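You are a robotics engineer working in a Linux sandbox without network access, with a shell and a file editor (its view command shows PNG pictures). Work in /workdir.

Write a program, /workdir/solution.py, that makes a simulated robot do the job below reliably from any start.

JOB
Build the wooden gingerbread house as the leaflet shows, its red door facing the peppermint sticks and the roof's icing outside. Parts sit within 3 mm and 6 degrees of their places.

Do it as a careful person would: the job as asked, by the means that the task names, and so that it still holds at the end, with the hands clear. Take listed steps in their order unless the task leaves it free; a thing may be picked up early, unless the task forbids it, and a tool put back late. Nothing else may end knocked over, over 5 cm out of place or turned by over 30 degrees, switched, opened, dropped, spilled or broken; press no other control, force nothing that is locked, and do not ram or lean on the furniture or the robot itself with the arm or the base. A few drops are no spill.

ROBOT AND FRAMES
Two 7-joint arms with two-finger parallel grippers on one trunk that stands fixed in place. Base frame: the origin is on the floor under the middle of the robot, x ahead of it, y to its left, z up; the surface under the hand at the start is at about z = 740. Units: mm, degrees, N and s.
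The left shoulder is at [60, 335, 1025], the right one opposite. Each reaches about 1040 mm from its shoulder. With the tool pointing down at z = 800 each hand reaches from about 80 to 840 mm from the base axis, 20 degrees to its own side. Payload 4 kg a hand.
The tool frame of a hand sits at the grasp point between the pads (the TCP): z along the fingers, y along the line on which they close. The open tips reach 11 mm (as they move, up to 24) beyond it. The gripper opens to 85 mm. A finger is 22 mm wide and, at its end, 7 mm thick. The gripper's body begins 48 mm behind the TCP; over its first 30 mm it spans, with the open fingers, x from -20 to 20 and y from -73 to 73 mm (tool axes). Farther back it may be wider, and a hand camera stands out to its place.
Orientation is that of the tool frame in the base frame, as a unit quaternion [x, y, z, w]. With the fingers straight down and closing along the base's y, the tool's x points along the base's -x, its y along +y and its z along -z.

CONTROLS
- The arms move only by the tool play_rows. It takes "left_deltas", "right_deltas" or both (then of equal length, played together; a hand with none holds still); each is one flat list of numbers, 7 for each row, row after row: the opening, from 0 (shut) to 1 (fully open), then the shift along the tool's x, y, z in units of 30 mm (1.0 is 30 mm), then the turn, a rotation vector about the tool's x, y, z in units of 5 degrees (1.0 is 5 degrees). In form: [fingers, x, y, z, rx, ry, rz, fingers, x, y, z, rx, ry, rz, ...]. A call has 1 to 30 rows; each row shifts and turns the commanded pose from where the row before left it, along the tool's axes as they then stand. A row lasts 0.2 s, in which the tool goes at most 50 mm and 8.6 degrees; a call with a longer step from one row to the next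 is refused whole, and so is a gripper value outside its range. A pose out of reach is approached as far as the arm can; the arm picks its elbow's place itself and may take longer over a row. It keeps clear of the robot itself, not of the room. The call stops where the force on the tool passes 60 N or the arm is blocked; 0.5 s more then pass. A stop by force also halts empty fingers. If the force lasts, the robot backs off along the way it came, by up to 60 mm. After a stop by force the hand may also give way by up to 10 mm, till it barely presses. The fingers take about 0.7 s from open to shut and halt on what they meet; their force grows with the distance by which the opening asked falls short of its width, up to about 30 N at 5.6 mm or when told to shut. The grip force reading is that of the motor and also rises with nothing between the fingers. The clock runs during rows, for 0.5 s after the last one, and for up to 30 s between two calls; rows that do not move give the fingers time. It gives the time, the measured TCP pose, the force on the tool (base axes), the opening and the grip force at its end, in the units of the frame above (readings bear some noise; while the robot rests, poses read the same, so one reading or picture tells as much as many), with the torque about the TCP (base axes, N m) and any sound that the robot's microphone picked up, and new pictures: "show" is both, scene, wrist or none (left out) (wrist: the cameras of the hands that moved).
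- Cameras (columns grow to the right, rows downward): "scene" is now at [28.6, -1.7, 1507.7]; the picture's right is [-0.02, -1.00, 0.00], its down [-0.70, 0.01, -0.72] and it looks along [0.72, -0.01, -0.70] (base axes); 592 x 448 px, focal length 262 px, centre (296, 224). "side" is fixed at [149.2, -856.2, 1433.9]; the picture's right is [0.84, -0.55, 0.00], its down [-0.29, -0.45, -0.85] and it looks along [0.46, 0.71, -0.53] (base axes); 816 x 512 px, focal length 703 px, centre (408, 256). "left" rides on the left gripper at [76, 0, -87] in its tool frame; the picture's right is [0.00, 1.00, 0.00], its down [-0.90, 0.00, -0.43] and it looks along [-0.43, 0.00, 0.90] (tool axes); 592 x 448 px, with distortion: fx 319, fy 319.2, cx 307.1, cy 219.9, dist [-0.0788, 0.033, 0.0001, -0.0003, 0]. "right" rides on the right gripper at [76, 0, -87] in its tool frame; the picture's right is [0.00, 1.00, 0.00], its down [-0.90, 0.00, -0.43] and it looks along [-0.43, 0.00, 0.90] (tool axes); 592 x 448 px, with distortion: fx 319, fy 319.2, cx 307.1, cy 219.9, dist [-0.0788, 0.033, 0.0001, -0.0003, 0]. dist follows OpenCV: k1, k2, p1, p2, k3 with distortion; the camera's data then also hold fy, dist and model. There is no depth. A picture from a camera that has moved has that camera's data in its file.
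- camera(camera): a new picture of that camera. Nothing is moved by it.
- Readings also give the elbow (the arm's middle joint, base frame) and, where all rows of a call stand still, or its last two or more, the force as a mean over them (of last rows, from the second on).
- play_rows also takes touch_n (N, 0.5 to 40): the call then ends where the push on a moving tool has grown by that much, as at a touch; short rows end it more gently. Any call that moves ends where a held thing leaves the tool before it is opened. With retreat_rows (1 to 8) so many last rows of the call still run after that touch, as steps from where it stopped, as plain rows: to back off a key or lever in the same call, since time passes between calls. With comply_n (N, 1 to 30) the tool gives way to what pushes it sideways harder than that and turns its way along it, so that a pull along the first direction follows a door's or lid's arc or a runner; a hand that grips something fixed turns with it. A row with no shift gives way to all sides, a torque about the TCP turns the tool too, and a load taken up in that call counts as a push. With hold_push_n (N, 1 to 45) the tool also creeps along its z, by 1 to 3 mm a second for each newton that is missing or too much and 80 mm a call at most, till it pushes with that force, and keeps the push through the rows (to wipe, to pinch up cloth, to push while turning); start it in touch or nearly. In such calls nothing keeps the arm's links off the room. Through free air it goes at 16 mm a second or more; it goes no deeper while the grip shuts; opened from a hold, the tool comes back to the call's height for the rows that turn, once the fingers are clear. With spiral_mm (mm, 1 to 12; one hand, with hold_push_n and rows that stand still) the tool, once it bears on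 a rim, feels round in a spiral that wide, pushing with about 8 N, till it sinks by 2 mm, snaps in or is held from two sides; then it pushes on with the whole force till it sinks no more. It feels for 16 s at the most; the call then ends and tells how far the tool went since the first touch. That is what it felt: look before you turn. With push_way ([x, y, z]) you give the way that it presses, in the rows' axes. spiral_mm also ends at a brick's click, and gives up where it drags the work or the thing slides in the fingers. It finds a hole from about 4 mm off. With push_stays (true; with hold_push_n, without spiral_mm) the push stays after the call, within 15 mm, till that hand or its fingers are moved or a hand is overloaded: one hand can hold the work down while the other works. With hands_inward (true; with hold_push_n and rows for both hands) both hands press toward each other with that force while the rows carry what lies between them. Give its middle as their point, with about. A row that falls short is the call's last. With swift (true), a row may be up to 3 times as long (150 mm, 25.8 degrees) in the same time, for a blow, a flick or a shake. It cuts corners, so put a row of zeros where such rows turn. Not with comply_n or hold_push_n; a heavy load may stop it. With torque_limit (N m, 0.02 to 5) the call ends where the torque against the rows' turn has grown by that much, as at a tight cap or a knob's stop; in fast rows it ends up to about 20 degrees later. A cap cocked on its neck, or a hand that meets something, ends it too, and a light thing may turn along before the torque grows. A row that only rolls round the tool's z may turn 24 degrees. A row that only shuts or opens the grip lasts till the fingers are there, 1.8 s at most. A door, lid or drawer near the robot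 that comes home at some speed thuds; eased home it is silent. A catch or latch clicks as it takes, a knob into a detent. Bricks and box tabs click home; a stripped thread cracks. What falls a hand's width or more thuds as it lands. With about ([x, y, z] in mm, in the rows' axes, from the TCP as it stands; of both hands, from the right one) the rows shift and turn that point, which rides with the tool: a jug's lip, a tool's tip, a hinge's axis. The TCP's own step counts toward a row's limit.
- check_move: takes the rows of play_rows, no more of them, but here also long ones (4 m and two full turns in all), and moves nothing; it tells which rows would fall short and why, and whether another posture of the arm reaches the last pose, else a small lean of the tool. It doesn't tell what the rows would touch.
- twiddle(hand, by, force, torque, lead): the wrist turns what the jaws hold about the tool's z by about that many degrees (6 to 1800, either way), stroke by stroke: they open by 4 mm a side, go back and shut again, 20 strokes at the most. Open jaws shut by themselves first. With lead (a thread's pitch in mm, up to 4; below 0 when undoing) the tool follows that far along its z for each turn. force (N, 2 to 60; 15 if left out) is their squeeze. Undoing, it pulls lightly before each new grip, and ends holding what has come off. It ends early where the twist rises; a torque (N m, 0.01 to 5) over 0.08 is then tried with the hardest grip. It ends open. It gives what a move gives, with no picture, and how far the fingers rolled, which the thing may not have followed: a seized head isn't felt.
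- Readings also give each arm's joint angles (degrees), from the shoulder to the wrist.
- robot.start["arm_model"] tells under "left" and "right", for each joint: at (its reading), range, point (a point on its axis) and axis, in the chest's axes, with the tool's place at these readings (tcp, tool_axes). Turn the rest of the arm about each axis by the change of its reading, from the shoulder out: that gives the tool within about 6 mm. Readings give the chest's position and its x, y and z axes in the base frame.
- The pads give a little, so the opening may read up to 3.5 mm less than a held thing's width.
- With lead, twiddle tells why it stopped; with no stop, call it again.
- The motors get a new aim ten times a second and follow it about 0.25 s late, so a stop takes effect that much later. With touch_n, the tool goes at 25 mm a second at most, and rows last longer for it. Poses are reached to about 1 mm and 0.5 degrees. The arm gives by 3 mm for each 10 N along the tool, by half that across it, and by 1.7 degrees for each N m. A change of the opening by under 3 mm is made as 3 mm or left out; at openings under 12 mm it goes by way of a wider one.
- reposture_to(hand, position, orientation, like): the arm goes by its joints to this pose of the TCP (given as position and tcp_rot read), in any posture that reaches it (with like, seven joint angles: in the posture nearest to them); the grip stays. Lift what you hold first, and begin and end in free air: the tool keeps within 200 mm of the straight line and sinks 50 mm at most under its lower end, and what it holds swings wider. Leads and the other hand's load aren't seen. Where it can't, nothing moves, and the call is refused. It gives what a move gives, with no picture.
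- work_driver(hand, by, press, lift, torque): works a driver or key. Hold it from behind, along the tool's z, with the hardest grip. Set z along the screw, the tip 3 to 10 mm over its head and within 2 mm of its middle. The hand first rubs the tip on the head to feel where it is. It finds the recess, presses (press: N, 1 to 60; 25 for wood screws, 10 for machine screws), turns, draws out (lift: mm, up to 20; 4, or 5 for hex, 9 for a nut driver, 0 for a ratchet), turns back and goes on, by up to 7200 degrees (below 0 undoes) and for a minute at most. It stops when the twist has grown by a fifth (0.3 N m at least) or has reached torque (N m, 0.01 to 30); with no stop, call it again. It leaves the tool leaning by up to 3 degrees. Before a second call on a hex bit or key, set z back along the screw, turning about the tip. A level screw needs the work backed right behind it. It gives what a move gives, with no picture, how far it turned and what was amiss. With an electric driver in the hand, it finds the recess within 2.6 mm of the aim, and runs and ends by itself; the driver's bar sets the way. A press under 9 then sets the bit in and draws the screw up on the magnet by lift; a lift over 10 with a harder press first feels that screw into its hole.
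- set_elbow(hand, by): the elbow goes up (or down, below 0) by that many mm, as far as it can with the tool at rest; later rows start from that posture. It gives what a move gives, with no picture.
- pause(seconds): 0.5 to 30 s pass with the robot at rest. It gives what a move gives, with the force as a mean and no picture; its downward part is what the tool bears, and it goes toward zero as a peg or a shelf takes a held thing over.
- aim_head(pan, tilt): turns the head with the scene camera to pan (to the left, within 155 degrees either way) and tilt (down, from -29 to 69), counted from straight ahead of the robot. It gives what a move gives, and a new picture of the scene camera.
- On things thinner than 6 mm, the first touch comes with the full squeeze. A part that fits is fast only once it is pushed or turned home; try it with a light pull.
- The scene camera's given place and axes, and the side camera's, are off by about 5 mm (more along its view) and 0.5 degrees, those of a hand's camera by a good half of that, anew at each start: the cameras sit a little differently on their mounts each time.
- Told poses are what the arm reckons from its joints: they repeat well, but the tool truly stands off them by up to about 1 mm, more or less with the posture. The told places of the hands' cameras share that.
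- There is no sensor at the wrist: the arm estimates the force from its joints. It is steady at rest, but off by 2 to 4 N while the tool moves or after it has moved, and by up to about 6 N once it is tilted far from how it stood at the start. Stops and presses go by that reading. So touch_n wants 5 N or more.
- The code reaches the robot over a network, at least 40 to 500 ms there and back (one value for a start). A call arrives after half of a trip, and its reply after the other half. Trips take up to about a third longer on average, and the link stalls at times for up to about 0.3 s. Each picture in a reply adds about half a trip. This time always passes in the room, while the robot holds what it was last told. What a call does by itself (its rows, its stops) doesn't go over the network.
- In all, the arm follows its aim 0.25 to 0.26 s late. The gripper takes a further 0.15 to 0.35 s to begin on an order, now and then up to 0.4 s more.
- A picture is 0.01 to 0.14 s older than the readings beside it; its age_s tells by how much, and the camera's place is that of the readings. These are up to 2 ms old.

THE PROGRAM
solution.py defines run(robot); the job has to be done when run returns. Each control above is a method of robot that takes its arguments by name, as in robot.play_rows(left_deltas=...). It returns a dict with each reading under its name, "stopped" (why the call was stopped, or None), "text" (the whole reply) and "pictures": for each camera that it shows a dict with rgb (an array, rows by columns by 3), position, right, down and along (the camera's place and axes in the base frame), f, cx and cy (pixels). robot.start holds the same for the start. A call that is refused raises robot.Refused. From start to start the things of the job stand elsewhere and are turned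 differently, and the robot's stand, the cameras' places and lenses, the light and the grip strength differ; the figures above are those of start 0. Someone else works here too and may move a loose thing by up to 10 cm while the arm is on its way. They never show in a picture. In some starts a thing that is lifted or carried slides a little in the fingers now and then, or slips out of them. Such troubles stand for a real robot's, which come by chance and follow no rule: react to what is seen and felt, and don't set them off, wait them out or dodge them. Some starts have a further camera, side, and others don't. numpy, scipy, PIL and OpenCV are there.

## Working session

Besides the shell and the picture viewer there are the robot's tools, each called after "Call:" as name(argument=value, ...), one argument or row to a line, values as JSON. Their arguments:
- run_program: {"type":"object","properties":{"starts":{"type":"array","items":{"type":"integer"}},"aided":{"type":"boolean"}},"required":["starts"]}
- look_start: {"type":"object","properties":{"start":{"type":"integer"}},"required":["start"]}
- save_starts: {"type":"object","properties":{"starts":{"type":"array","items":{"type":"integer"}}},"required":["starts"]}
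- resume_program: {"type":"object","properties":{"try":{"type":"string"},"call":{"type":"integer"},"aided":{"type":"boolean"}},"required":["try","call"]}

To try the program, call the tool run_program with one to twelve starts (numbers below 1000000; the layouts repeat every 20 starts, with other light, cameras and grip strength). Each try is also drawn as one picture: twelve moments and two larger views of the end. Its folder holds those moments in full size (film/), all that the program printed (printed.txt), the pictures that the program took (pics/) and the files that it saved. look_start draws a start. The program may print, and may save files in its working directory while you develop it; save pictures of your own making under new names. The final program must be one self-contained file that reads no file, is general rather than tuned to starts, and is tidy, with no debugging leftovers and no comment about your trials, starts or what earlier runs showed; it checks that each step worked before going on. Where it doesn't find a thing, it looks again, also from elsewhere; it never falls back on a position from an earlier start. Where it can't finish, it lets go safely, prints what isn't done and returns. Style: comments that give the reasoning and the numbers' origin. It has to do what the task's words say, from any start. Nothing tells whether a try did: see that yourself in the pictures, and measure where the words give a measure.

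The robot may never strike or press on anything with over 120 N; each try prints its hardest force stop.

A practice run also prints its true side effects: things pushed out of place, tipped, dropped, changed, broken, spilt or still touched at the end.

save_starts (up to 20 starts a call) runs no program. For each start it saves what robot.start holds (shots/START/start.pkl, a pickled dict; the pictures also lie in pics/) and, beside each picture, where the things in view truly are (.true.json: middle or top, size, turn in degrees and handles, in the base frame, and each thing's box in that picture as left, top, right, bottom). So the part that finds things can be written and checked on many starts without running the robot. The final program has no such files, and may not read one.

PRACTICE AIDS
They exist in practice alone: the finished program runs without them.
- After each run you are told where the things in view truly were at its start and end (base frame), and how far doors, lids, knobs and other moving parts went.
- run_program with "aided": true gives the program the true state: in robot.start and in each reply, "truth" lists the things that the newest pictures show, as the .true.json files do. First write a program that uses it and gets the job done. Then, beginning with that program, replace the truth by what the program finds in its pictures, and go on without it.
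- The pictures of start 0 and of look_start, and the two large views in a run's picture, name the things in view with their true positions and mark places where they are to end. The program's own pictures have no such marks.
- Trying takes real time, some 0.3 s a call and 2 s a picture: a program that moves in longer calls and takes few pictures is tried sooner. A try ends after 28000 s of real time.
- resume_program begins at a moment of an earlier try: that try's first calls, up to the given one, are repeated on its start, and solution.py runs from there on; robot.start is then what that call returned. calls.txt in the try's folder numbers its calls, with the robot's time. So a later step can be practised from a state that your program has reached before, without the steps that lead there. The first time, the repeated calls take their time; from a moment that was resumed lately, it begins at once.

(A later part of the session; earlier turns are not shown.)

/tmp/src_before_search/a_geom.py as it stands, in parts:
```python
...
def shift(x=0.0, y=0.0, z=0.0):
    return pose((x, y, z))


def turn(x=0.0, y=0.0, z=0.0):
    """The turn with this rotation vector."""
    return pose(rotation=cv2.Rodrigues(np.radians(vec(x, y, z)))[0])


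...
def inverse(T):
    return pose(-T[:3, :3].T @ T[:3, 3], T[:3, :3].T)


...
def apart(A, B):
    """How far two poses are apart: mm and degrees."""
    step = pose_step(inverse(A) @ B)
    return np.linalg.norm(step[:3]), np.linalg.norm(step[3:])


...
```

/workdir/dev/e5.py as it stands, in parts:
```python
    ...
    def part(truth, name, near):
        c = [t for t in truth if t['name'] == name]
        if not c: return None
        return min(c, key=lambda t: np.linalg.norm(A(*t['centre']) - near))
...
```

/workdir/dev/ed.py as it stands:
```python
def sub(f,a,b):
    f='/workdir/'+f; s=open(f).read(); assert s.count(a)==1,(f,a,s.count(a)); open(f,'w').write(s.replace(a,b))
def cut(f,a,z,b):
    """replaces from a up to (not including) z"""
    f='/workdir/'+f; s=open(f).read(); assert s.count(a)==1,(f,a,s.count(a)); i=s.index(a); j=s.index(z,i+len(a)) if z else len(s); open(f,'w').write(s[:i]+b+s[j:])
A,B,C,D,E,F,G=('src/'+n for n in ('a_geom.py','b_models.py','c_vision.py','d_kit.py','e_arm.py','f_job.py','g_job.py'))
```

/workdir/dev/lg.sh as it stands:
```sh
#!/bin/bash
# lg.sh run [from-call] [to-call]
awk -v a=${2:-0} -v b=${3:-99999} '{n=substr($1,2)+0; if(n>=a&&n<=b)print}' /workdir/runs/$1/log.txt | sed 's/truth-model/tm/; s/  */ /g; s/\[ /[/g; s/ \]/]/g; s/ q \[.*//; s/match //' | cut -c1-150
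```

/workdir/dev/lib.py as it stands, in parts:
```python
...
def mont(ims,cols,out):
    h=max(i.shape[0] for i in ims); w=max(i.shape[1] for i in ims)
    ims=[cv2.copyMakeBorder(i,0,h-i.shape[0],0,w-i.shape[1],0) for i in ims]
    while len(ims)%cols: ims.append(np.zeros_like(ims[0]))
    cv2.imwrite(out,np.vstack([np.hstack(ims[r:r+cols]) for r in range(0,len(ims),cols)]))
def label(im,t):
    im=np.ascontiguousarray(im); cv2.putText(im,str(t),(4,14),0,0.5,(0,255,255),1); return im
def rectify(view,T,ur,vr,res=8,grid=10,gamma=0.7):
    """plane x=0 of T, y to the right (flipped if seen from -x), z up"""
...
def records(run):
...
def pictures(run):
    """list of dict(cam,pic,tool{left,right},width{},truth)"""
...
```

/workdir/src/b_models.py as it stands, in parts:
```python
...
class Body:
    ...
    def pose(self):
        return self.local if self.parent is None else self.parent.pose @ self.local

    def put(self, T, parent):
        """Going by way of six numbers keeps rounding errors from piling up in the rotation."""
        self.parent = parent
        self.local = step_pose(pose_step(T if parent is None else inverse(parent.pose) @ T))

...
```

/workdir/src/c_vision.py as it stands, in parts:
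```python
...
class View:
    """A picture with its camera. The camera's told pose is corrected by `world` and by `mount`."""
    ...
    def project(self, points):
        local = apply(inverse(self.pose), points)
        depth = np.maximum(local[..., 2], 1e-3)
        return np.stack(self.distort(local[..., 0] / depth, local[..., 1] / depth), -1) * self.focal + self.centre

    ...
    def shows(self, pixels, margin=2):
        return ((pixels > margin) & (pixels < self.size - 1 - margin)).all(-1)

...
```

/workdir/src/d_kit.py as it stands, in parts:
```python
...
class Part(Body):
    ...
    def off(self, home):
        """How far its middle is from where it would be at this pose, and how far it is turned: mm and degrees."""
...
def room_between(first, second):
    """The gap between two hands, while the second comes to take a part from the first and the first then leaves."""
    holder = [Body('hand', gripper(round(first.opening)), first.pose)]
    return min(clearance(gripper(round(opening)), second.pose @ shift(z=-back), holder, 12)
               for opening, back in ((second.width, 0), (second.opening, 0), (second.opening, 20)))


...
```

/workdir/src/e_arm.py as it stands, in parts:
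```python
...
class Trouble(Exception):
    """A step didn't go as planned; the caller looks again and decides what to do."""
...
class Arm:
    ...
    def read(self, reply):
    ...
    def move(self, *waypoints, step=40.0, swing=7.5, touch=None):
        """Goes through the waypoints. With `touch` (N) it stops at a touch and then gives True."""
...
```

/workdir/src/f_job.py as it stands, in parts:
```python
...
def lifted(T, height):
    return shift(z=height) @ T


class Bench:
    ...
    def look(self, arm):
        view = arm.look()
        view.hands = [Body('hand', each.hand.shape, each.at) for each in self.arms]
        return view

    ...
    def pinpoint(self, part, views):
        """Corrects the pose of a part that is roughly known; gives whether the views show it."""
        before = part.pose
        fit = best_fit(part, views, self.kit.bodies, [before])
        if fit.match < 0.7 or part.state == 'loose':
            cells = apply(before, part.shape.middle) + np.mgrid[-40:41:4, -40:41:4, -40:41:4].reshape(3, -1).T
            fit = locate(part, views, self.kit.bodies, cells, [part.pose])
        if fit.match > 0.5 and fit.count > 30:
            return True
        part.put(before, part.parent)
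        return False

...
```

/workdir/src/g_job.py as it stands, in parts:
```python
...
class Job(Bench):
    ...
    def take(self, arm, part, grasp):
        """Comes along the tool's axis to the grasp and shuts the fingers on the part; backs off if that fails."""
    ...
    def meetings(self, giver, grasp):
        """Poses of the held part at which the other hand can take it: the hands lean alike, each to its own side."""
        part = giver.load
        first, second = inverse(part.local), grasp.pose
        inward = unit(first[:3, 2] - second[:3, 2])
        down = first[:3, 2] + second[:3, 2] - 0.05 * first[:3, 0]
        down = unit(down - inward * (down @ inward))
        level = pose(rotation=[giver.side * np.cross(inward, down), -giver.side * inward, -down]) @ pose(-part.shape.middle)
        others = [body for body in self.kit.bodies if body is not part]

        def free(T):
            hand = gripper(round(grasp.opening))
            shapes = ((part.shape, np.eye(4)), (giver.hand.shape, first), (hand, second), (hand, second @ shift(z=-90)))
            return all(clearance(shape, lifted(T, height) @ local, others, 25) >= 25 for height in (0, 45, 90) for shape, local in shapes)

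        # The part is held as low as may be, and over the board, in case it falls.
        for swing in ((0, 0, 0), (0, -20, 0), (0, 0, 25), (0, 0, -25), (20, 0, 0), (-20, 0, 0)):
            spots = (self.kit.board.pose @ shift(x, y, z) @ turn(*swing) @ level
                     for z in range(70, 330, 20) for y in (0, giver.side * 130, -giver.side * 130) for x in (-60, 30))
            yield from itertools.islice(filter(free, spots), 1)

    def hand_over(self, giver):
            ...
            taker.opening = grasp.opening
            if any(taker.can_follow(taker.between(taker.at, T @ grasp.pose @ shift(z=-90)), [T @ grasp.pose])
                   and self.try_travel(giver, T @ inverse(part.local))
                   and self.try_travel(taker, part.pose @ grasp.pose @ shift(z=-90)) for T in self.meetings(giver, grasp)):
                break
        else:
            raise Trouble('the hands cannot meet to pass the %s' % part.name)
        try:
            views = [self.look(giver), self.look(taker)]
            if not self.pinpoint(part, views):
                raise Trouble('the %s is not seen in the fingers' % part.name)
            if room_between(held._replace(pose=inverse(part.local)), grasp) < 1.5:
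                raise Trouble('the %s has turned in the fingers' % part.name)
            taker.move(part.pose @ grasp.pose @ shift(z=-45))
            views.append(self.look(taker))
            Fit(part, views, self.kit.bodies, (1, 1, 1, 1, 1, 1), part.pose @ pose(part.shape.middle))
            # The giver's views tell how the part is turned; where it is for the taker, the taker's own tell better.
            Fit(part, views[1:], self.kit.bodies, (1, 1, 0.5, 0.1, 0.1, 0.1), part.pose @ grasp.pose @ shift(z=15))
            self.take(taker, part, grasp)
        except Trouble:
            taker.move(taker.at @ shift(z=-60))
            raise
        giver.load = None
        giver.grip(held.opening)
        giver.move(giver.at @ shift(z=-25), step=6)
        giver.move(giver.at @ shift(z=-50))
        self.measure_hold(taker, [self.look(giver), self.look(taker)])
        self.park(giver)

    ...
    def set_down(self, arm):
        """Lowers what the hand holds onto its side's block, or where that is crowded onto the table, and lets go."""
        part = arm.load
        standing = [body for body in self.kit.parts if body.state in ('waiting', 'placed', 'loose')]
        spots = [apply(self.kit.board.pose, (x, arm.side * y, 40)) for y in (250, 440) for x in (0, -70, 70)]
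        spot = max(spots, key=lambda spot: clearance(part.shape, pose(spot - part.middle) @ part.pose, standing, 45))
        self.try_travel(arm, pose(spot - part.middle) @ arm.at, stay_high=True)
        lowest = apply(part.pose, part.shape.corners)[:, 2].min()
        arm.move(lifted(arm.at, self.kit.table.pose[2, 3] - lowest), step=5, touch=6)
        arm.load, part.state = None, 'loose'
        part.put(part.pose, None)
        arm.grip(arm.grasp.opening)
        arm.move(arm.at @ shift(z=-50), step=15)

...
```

View /tmp/a.png

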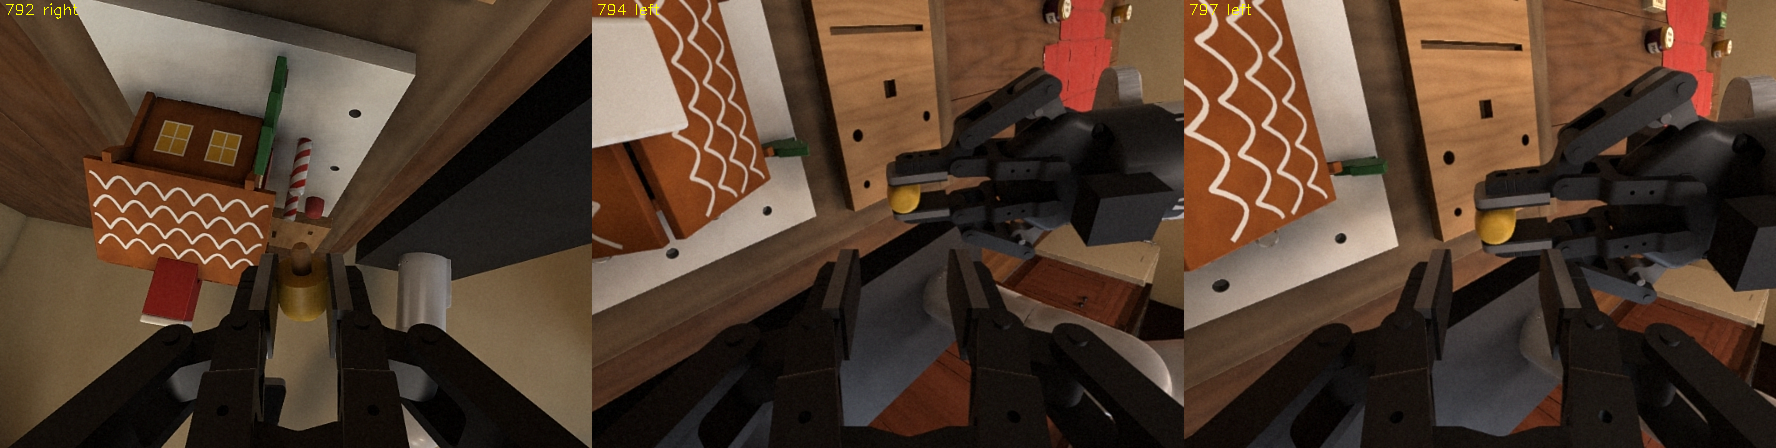

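```bash
cd /workdir && n=$(grep -m1 'does not go down' runs/021_start35/log.txt | sed 's/\[\([0-9]*\).*/\1/'); dev/lg.sh 021_start35 $((n-16)) $((n+22)) | cut -c1-150
```

```text
[252 349] move right at [564.2 -127.97 923.87] err [0.49 0.18 -0.42] 0.19 w 26.4
[254 350] fit right block 0.86 n 960 [0.81 -0.12 -0.32 -0. 0. 0.02] tm [-0.47 0.12 1.17] yaw -90.0 tilt 0
[254 350] fit right roof panel 0.87 n 142 [-0.06 0.7 0.26 0.85 0.55 0.03] tm [0.08 -0.48 0.41] yaw -90.0 tilt 0
[254 350] GRASP w 6/26 tip [-0. 22. 42.] yaw -90 lean [0. 0.] placing
[254 350] take right right roof panel
[255 351] move right at [564.67 -128.13 882.54] err [0.15 0.11 0.71] 0.41 w 26.4
[256 354] move right 10 at [564.17 -127.73 845.94] err [-0.35 0.5 -0.89] 0.19 w 26.4
[257 355] move right 10 at [564.77 -128.83 836.74] err [0.25 -0.6 -0.09] 0.33 w 26.4
[258 356] move right at [564.77 -128.93 836.64] err [0. -0.1 -0.1] 0.00 w 6.0
[259 357] move right at [564.67 -128.43 857.24] err [-0.1 0.5 0.6] 0.00 w 6.0
[259 357] lay_roof right right roof panel
[261 361] move right at [508.17 65.17 958.34] err [0.45 0.87 -0.77] 0.51 w 6.0
[263 362] fit snow base 1.00 n 389 [0.36 -0.41 0.13 0. -0. 0.01] tm [-0.53 0.17 -0.34] yaw -90.0 tilt 0
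[264 363] move right at [507.69 64.05 944.85] err [-0.39 0.16 -0.32] 0.41 w 6.0
[264 363] look_at_load right
[266 364] fit right roof panel 0.62 n 118 [-0.17 0.04 -0.26 0.06 -0.21 0.09] tm [-0.4 -0.2 1.05] yaw 0.0 tilt 15
[266 364] fit right roof panel 0.63 n 118 [-0.17 0.02 -0.28 0.08 -0.28 0.11] tm [-0.43 -0.18 1.01] yaw 0.0 tilt 15
[266 364] fit right roof panel 0.60 n 121 [-0.18 0.04 -4.22 0.04 -0.32 0.07] tm [-0.47 -0.22 1.06] yaw 0.0 tilt 15
[266 364] fit right roof panel 0.45 n 121 [-0.34 0.01 -3.86 -0.13 -0.82 0.02] tm [-0.95 0.77 5.1] yaw 0.0 tilt 15
[266 364] fit right roof panel 0.36 n 120 [-0.34 0.02 -2.53 -0.11 -1.7 -0.02] tm [-1.55 2.03 9.93] yaw 0.0 tilt 15
[266 364] fit right roof panel 0.28 n 121 [-0.13 -0.06 0.5 -0.07 -0.17 0.17] tm [-0.41 4.15 17.25] yaw 0.0 tilt 15
[266 364] fit snow base 0.98 n 379 [-0.18 -0.08 -0.46 0. -0. -0.02] tm [-0.35 0.25 0.12] yaw -90.0 tilt 0
[266 364] -> look_at_load -0.3438070671447804
[267 366] move right 6 TOUCH at [507.57 60.68 936.46] err [-0.19 2.16 11.32] 0.31 w 6.0
[268 367] move right at [508.37 63.98 943.46] err [0.6 0.29 -1.] 0.15 w 6.0
[268 367] TROUBLE in lay_roof the right roof panel does not go down into the hooks
[268 367] lay_roof right right roof panel
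[270 368] move right at [507.37 63.58 958.86] err [-0.4 -0.11 0.28] 0.15 w 6.0
[272 369] fit snow base 1.00 n 389 [-0.09 0.16 0.17 0. -0. -0.01] tm [-0.27 0.09 -0.04] yaw -90.0 tilt 0
[273 370] move right at [507.37 63.87 944.87] err [-0.3 0.02 0.24] 0.32 w 6.0
[273 370] look_at_load right
[275 371] fit right roof panel 0.62 n 117 [-0.03 -0.05 0.02 -0. -0.04 0.08] tm [-1. 0.08 0.72] yaw 0.0 tilt 15
[275 371] fit right roof panel 0.62 n 117 [-0.04 -0.06 0.03 0. -0.06 0.09] tm [-1.03 0.08 0.71] yaw 0.0 tilt 15
[275 371] fit right roof panel 0.62 n 120 [-0.07 -0.03 -3.93 -0.03 -0.09 0.04] tm [-1.07 0.03 0.76] yaw 0.0 tilt 15
[275 371] fit right roof panel 0.47 n 120 [-0.26 -0.1 -3.44 -0.2 -0.53 0.03] tm [-1.5 1.11 4.94] yaw 0.0 tilt 15
[275 371] fit right roof panel 0.33 n 118 [-0.22 -0.12 0.65 -0.06 -1.91 0.06] tm [-2.35 3.16 12.22] yaw 0.0 tilt 15
[275 371] fit right roof panel 0.31 n 121 [-0.07 -0.18 0.96 -0.15 0.11 0.17] tm [-0.94 4.49 17.13] yaw 0.0 tilt 15
[275 371] fit snow base 0.99 n 377 [0.2 0.08 0.15 0. -0. 0.02] tm [-0.46 0.01 -0.2] yaw -90.0 tilt 0
[275 371] -> look_at_load -0.016396029336306128
[276 373] move right 6 at [508.01 58.99 925.57] err [0.15 0.17 0.1] 0.07 w 6.0
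[277 375] move right 5 TOUCH at [508.41 56.59 914.67] err [0.55 1.9 4.66] 0.44 w 6.0
[278 376] move right at [508.41 56.59 914.67] err [0. 0. 0.] 0.48 w 24.0
[279 380] move right at [508.21 92.59 911.07] err [-0.25 0.37 0.18] 0.11 w 24.0
[280 381] move right at [508.31 94.89 922.07] err [0.1 -0.56 0.38] 0.11 w 24.0
[281 382] move right at [508.41 95.39 972.07] err [0.1 0.5 0.] 0.11 w 24.0
[283 383] verify right right roof panel
[283 383] fit right roof panel 0.89 n 568 [-0.01 -0.8 -0.37 -0.27 -0.28 -0.18] tm [-1.21 0.24 0.97] yaw 0.0 tilt 50
[283 383] -> verify True
[283 383] inspect
[285 386] move right at [414.79 99.95 939.88] err [-0.71 -0.02 -0.11] 0.32 w 85.2
[289 392] move right at [498.72 135.62 960.72] err [-0.74 0.13 -0.34] 0.14 w 85.2
```

```bash
cd /workdir && cat > /tmp/e.py <<'EOF'
exec(open('/workdir/dev/ed.py').read())
sub(G,"""        for swing in ((0, 0, 0), (0, -20, 0), (0, 0, 25), (0, 0, -25), (20, 0, 0), (-20, 0, 0)):
""","""        swings = [(0, 0, 0), (0, -20, 0), (0, 0, 25), (0, 0, -25), (20, 0, 0), (-20, 0, 0)]
        for swing in np.roll(swings, part.earlier_troubles - part.troubles, 0):     # after a trouble, another one first
""")
sub(G,"""        try:
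            views = [self.look(giver), self.look(taker)]
            if not self.pinpoint(part, views):
                raise Trouble('the %s is not seen in the fingers' % part.name)
            if room_between(held._replace(pose=inverse(part.local)), grasp) < 1.5:
                raise Trouble('the %s has turned in the fingers' % part.name)
            taker.move(part.pose @ grasp.pose @ shift(z=-45))
""","""
        def check_room():
            if room_between(held._replace(pose=inverse(part.local)), grasp) < 2:
                raise Trouble('the %s has moved in the fingers' % part.name)

        try:
            views = [self.look(giver), self.look(taker)]
            if not self.pinpoint(part, views):
                raise Trouble('the %s is not seen in the fingers' % part.name)
            # It may have been found in another of its like turns.
            grasp = min((grasp._replace(pose=turn(z=yaw) @ grasp.pose) for yaw in part.turns),
                        key=lambda like: apart(part.pose @ like.pose, taker.at)[1])
            check_room()
            taker.move(part.pose @ grasp.pose @ shift(z=-45))
""")
sub(G,"""            self.take(taker, part, grasp)
        except Trouble:
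""","""            check_room()
            self.take(taker, part, grasp)
        except Trouble:
""")
sub(G,"""        arm.load, part.state = None, 'loose'
        part.put(part.pose, None)
""","""        arm.move(lifted(arm.at, 3))     # else the opening fingers might drag what they touch
        arm.load, part.state = None, 'loose'
        part.put(part.pose, None)
""")
sub(F,"""        if fit.match > 0.5 and fit.count > 30:
            return True
""","""        # The fingers tell that a held part is there, and hide much of it.
        if fit.match > (0.4 if part.state == 'held' and part.off(before)[0] < 5 else 0.5) and fit.count > 30:
            return True
""")
EOF
python /tmp/e.py; cat > /tmp/q.py <<'EOF'
exec(open('/workdir/dev/lib.py').read())
print(np.roll([(0,0,0),(1,1,1),(2,2,2)],-1,0))
EOF
python /tmp/q.py; awk '{ if (length($0)>130) print FILENAME": "FNR": "length($0) }' src/*.py | wc -l;  awk '{ if (length($0)>120) n++ } END {print n}' src/*.py
```

```text
[[1 1 1]
 [2 2 2]
 [0 0 0]]
17
50
```

```bash
cd /workdir && cp -r src /tmp/src_before_tidy && awk '{ if (length($0)>120) print FILENAME":"FNR": "$0 }' src/*.py | sed 's/^src\///' | cut -c1-200; python -m pyflakes --version; python -m pycodestyle --version; python -m flake8 --version; python -m pylint --version
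```

```text
b_models.py:203:     solids = [tab(60), prism('ginger', rectangle(-55.7, 55.7, 0, 56.7)), prism('ginger', hook), prism('ginger', mirrored(hook)),
b_models.py:207:     heart = 0.67 * np.c_[16 * np.sin(t) ** 3, 13 * np.cos(t) - 5 * np.cos(2 * t) - 2 * np.cos(3 * t) - np.cos(4 * t)] + (0, 80.6)
b_models.py:235:                  + [box('ginger', (-3, 3), y, (top - 11, top)) for y in ((-62.3, -9.5), (9.5, 62.3))], [Print(0, -3, *icing)])
b_models.py:242:                   box('brick', (-8, 8), (-7, 7), (-TAB, 17.5)), box('icing', (-15.2, 15.2), (-16.2, 16.2), (47, 51.5))], spacing=1)
b_models.py:246:     return Shape([turned('icing', (5, -TAB), (6, 1 - TAB), (6, 46.5), (5, 47.5))], [Stripes(6, -10, 44, 14, 6.3, 11.7)], 1)
b_models.py:250:     return Shape([turned('oak', (3, -11.5), (4, -10.5), (4, 0)), turned(colour, (11, 0), (10.4, 14), (9, 18.6), (5.5, 20.5))], spacing=1)
c_vision.py:107:         # Edges that point at the camera tell nothing, nor do prints seen edge-on; of the rest, one point in 3 px is enough.
c_vision.py:140:         merit = np.clip(agreeing / np.minimum(0.5 * strength, 0.15), 0, 1) * (agreeing / (np.linalg.norm(seen, axis=2) + 0.01)) ** 2
c_vision.py:191:             change = np.linalg.solve(self.information + prior, weight * rates.T @ (share * found).sum(1) - prior @ self.step)
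c_vision.py:243:         known = np.max([self.likelihood(rgb, np.roll(colour, (a, b), (0, 1)), 0.05) for a in (-1, 0, 1) for b in (-1, 0, 1)], 0)
c_vision.py:267:         tint = np.minimum(*(np.linalg.norm(unit(rgb) - unit(c), axis=-1) for c in (colour, deepened))) / (spread + 2 / size)
c_vision.py:279:         return gain * np.maximum(np.einsum('...i,...i', way, normals), 0) / distance * (300 / np.maximum(distance, 100)) ** 2
c_vision.py:291:         grid = np.stack(np.meshgrid(*map(np.arange, self.corner, cells.max(0) + self.shape.radius, [5] * 3), indexing='ij'), -1)
c_vision.py:329:         flat = Rotation.from_euler('z', self.random.uniform(0, 360, 3000), degrees=True) * Rotation.create_group('O')[self.random.integers(24, size=3000)]
c_vision.py:331:         for keep, count, stride, swing in ((1500, 60, 0.2, 30), (600, 120, 0.15, 20), (150, 250, 0.08, 10), (30, 500, 0.04, 5)):
d_kit.py:49:         self.backdrop = Body('backdrop', Shape([leaflets, box('room', (-900, 600), (630, 700), (-40, 1200))]), np.eye(4), self.board)
d_kit.py:55:             + [circle(-45, y, 6.4) for y in (-55, 55)] + [circle(-100, y, 4.4) for y in (-55, 0, 55)]), where @ shift(10, -250, -2))
d_kit.py:79:         return [self.table, self.backdrop, self.board, *self.holders, *(part for part in self.parts if part.state != 'lost')]
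d_kit.py:102:     return [Grasp(shift(z=height) @ turn(z=yaw + 90 * side) @ FINGERS_DOWN @ turn(y=tilt) @ shift(aside), opening, width, True)
d_kit.py:111:         wall=[(0, 0, -6, 'y', 44), (0, 0, 27, 'z', 78), (0, 30, 33, 'z', 66), (0, -30, 33, 'z', 66), (0, 0, 22, 'y', 81.8)],
d_kit.py:113:         roof=[(5.5, y, 27.5, 'z', 8) for y in (-25, 0, 25)] + [(0, y, 29.5, 'z', 83) for y in (-56, -40, -24, 24, 40, 56)] + [(0, 0, 24, 'z', 72)],
d_kit.py:114:         chimney=[(0, 0, -4, 'x', 16), (0, 0, -4, 'y', 14), (0, 0, 30, 'x', 29.6), (0, 0, 24, 'y', 32), (0, 0, 19.75, 'z', 63.5)],
d_kit.py:136:     area = 3 * np.all([part.shape.heights(apply(tool, pad + (0, side * (width / 2 - 0.8), 0))) < 0 for side in (1, -1)], 0).sum()
d_kit.py:163:     options = [Grasp(tool @ shift(z=8) @ turn(z=roll), min(85, width + 16), width) for tool, width in shallow_grasps(part)
d_kit.py:164:                for roll in (0, 180) if width < 70 and -0.6 < tool[:3, 2] @ grasp.pose[:3, 2] < 0.1 and -0.1 < tool[2, 2] < 0.6]
d_kit.py:167:     return list(itertools.islice((option for option in options if clearance(gripper(round(option.opening)), option.pose, body, 3) > 2.5
e_arm.py:82:         for point, axis, angle in zip(np.array(self.model['point']), np.array(self.model['axis']), joints - self.model['at']):
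f_job.py:65:             return min(clearance(arm.load.shape, pose(way) @ arm.load.pose, others, gap) for way in ways) if arm.load else gap
f_job.py:203:             snow = np.median(view.sample(view.project(apply(base.pose, np.insert(circle(0, 0, 65), 2, 0, 1))), view.raw), 0)
f_job.py:303:                 if fit.match > 0.4 and fit.count > 30 and resting and self.look_closely(part, self.close_views(self.arm_for(seen), part)):
f_job.py:317:         """Makes sure that a part is in its hole, by a close look if these views leave a doubt; else it is loose or lost."""
g_job.py:18:                 part.parent, part.local, part.state = arm.hand, step_pose(short * (1, 0, 1, 0, 1, 0)) @ inverse(grasp.pose), 'held'
g_job.py:50:                 if room(tool @ shift(z=depth), width, 1) > 0.3 and (area := hold(part, tool @ shift(z=depth), width)) > 20:
g_job.py:58:                    for grasp in placing_grasps(part, arm.side) if lean(grasp.pose) < 55 and room(grasp.pose, grasp.width, 2) > 1]
g_job.py:63:                 options += [(min(area, 120) / 120 + min(85 - width, 10) / 10 - lever / 200, Grasp(tool @ turn(z=roll), min(85, width + 18), width))
g_job.py:79:                 direct = 12 if grasp.for_placing else max((room_between(grasp, other) for other in takeovers(part, grasp, -arm.side)[:1]), default=-3)
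g_job.py:112:         for lean, yaw in itertools.product([(0, 0), *circle(0, 0, 25, 8), *circle(0, 0, 45, 12), *circle(0, 0, 60, 12)], (90, 0, 180)):
g_job.py:118:                     and all(self.gap(arm, T, 3, 0, [part]) > 2.5 for T in (start @ shift(z=-25), start, tool, pose(way / 2) @ tool, pose(way) @ tool))
g_job.py:142:             return ((clearance(part.shape, pose(way) @ lying, standing, 40) - off_board) / 12 - np.linalg.norm(way) / 150
g_job.py:145:         ways = [apply(turn(z=angle), length * self.kit.base.pose[:3, 0]) for angle in range(0, 360, 30) for length in (30, 60, 90, 120)]
g_job.py:146:         ways = ranked([(merit(way), way) for way in ways if max(map(overlap, np.linspace(0, way, 12))) < overlap(0) + 0.02])
g_job.py:176:         level = pose(rotation=[giver.side * np.cross(inward, down), -giver.side * inward, -down]) @ pose(-part.shape.middle)
g_job.py:182:             return all(clearance(shape, lifted(T, height) @ local, others, 25) >= 25 for height in (0, 45, 90) for shape, local in shapes)
g_job.py:192:         """Passes the part to the other hand, which takes it for placing or else so that it can pass it back for that."""
g_job.py:199:                    and self.try_travel(taker, part.pose @ grasp.pose @ shift(z=-90)) for T in self.meetings(giver, grasp)):
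g_job.py:254:         for slide, swing, penalty in ((0, 0.25, 0), (0, 1.5, 0.08), (4, 1, 0.08), (8, 1, 0.08), (12, 1, 0.08), (16, 1, 0.08)):
g_job.py:359:             waypoints.append(standing @ pose((edge[0] - 12, grip[1, 3], edge[2] + finger_tip(24) - overlap), grip[:3, :3]))
g_job.py:386:         self.find_base((self.robot.aim_head(pan=(0, 20, -20)[attempt % 3], tilt=52) if attempt else self.robot.start)['pictures'])
g_job.py:450:             is_due = inspected != len(to_do) and (not part or state == 'waiting' and part.name in ('right roof panel', 'chimney'))
g_job.py:497:         print('Not finished: %s. Not in place: %s.' % (failure, ', '.join(p.name for p in job.kit.parts if p.state != 'placed') or 'unsure'))
python3.13: No module named pyflakes
python3.13: No module named pycodestyle
python3.13: No module named flake8
python3.13: No module named pylint
```

```bash
cd /workdir && cat > /tmp/q.py <<'EOF'
exec(open('/workdir/dev/lib.py').read())
ims=[]
for run in ('020_start37','020_start38','020_start55','020_start56'):
    P=pictures(run); best=None
    b=[t for t in records(run)[0][2]['truth'] if 'snow' in t['name']][0]['centre']
    tgt=np.array(b)+(270,-70,130)
    for p in P:
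        v=View(p['pic']); q=v.project(tgt+np.array([(0,y,z) for y in (-170,170) for z in (-110,110)]))
        s=v.shows(q,-40).sum()+np.linalg.norm(q[0]-q[3])/3000
        if best is None or s>best[0]: best=(s,v,p['call'])
    T=pose(tgt)@turn(y=12)@turn(z=180)
    ims.append(label(rectify(best[1],T,(-230,230),(-160,160),res=2,grid=0),run+' %d'%best[2]))
mont(ims,2,'/tmp/a.png')
EOF
python /tmp/q.py
```

```text
Traceback (most recent call last):
  File "/tmp/q.py", line 5, in <module>
    b=[t for t in records(run)[0][2]['truth'] if 'snow' in t['name']][0]['centre']
      ~~~~~~~~~~~~~~~~~~~~~~~~~~~~~~~~~~~~~~~~~~~~~~~~~~~~~~~~~~~~~~~^^^
IndexError: list index out of range
```

View /tmp/a.png

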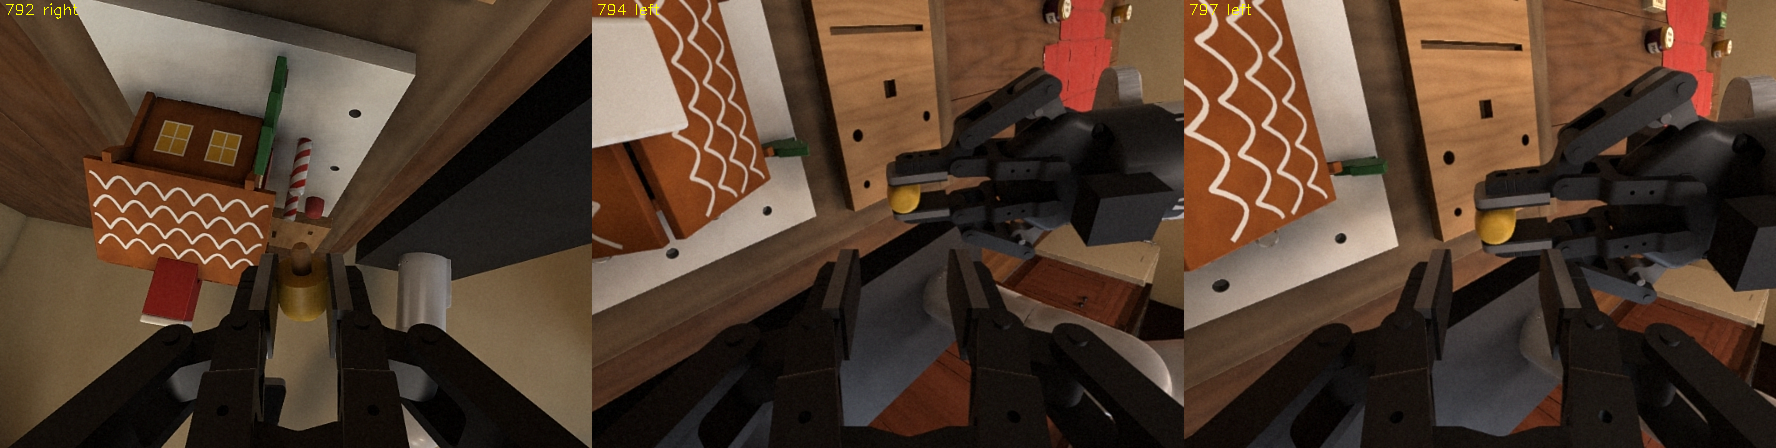

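```bash
cd /workdir && ls v | head -50; sed -i "s/b=\[t for t in records(run)\[0\]\[2\]\['truth'\] if 'snow' in t\['name'\]\]\[0\]\['centre'\]/b=[t for p in P for t in p['truth'] or [] if 'snow' in t['name']][0]['centre']/" /tmp/q.py && python /tmp/q.py
```

```text
a.png
b.png
c.png
drops.png
leaf.png
scenes0.png
scenes1.png
sides0.png
sides1.png
sides2.png
sides3.png
```

View /tmp/a.png

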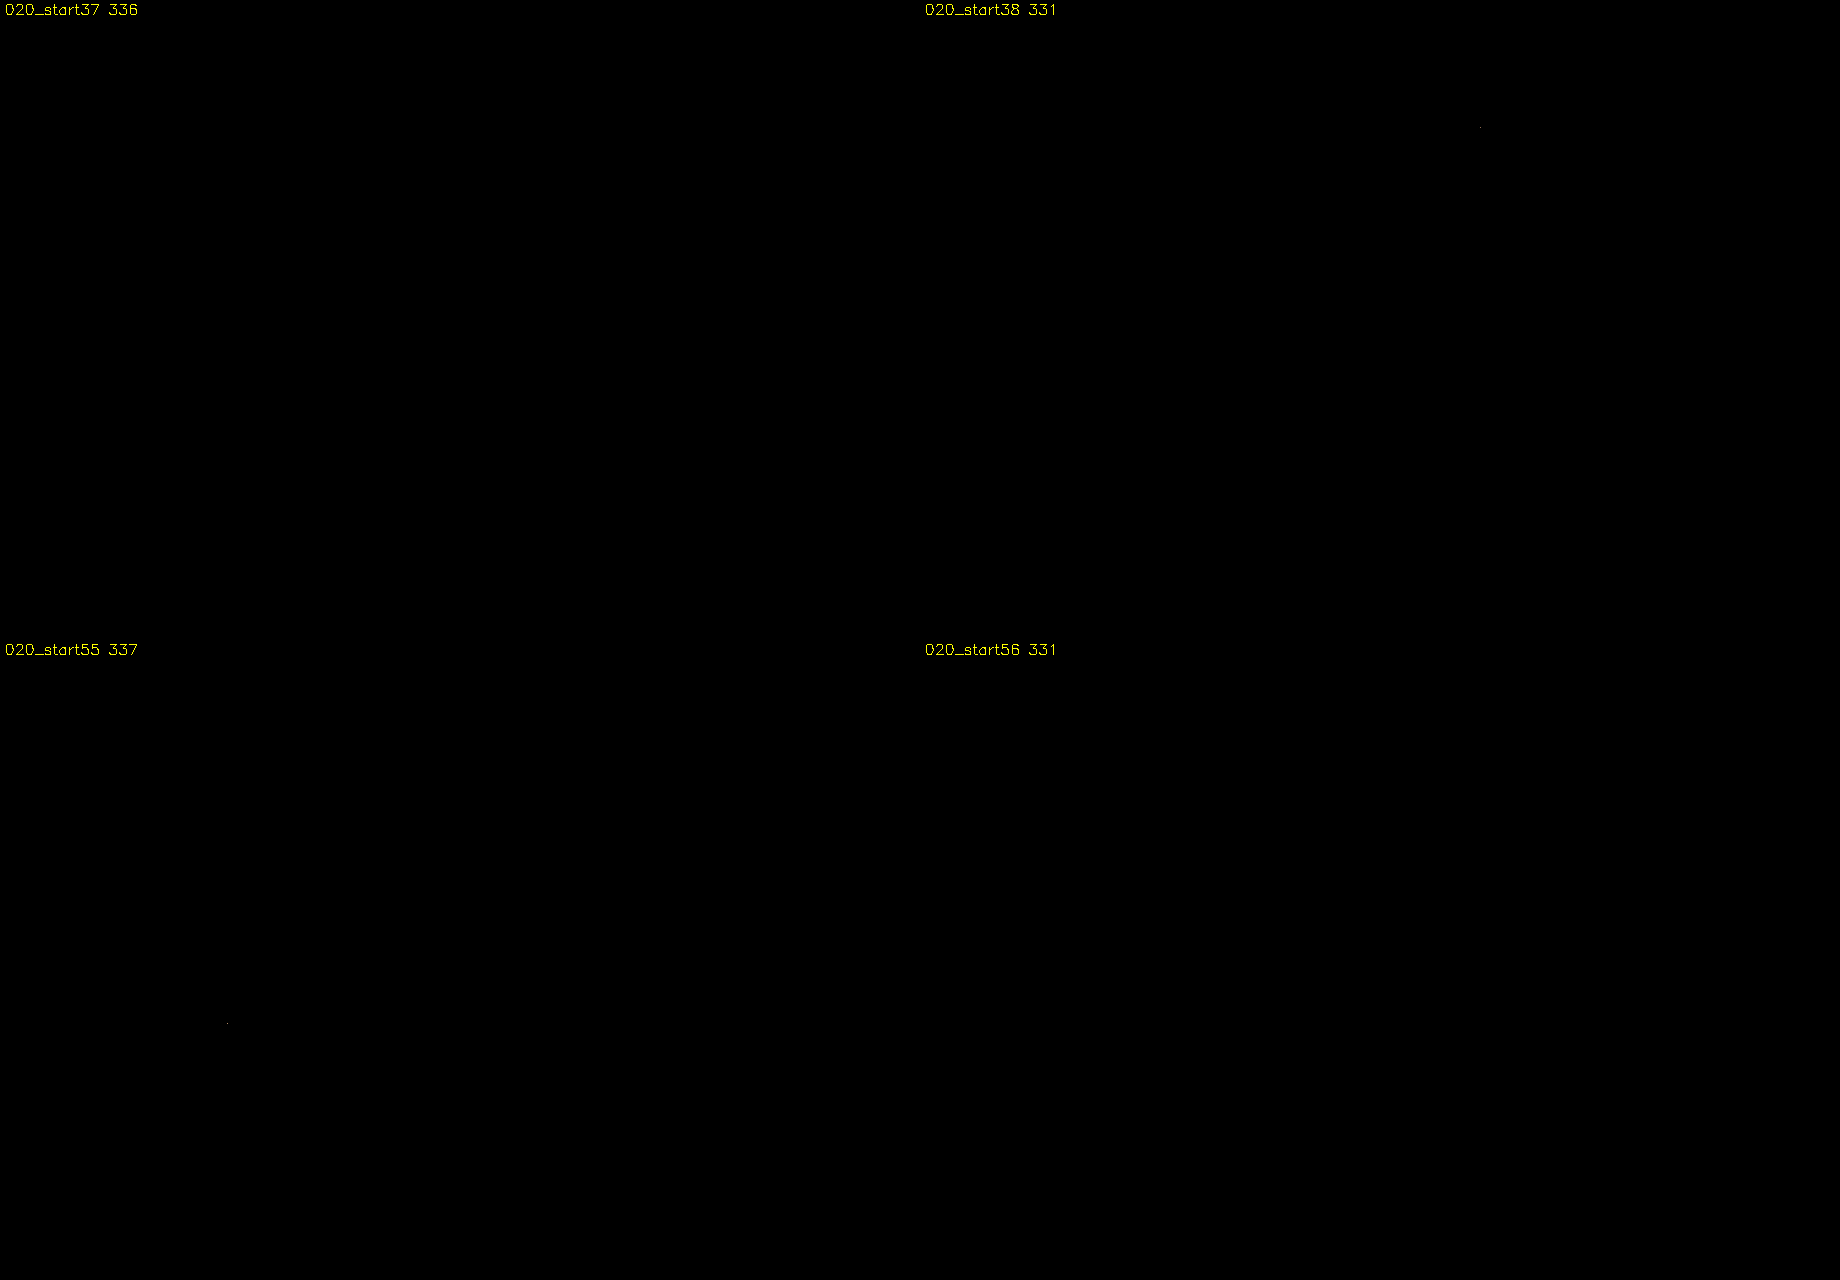

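```bash
cd /workdir && sed -i "s/s=v.shows(q,-40).sum()+np.linalg.norm(q\[0\]-q\[3\])\/3000/s=v.shows(q,-40).sum()+np.clip((tgt-v.pose[:3,3])@v.pose[:3,2]\/np.linalg.norm(tgt-v.pose[:3,3]),-1,1)*3/" /tmp/q.py && sed -i 's/res=2,/res=1.5,/' /tmp/q.py && python /tmp/q.py
```

```text
(no output)
```

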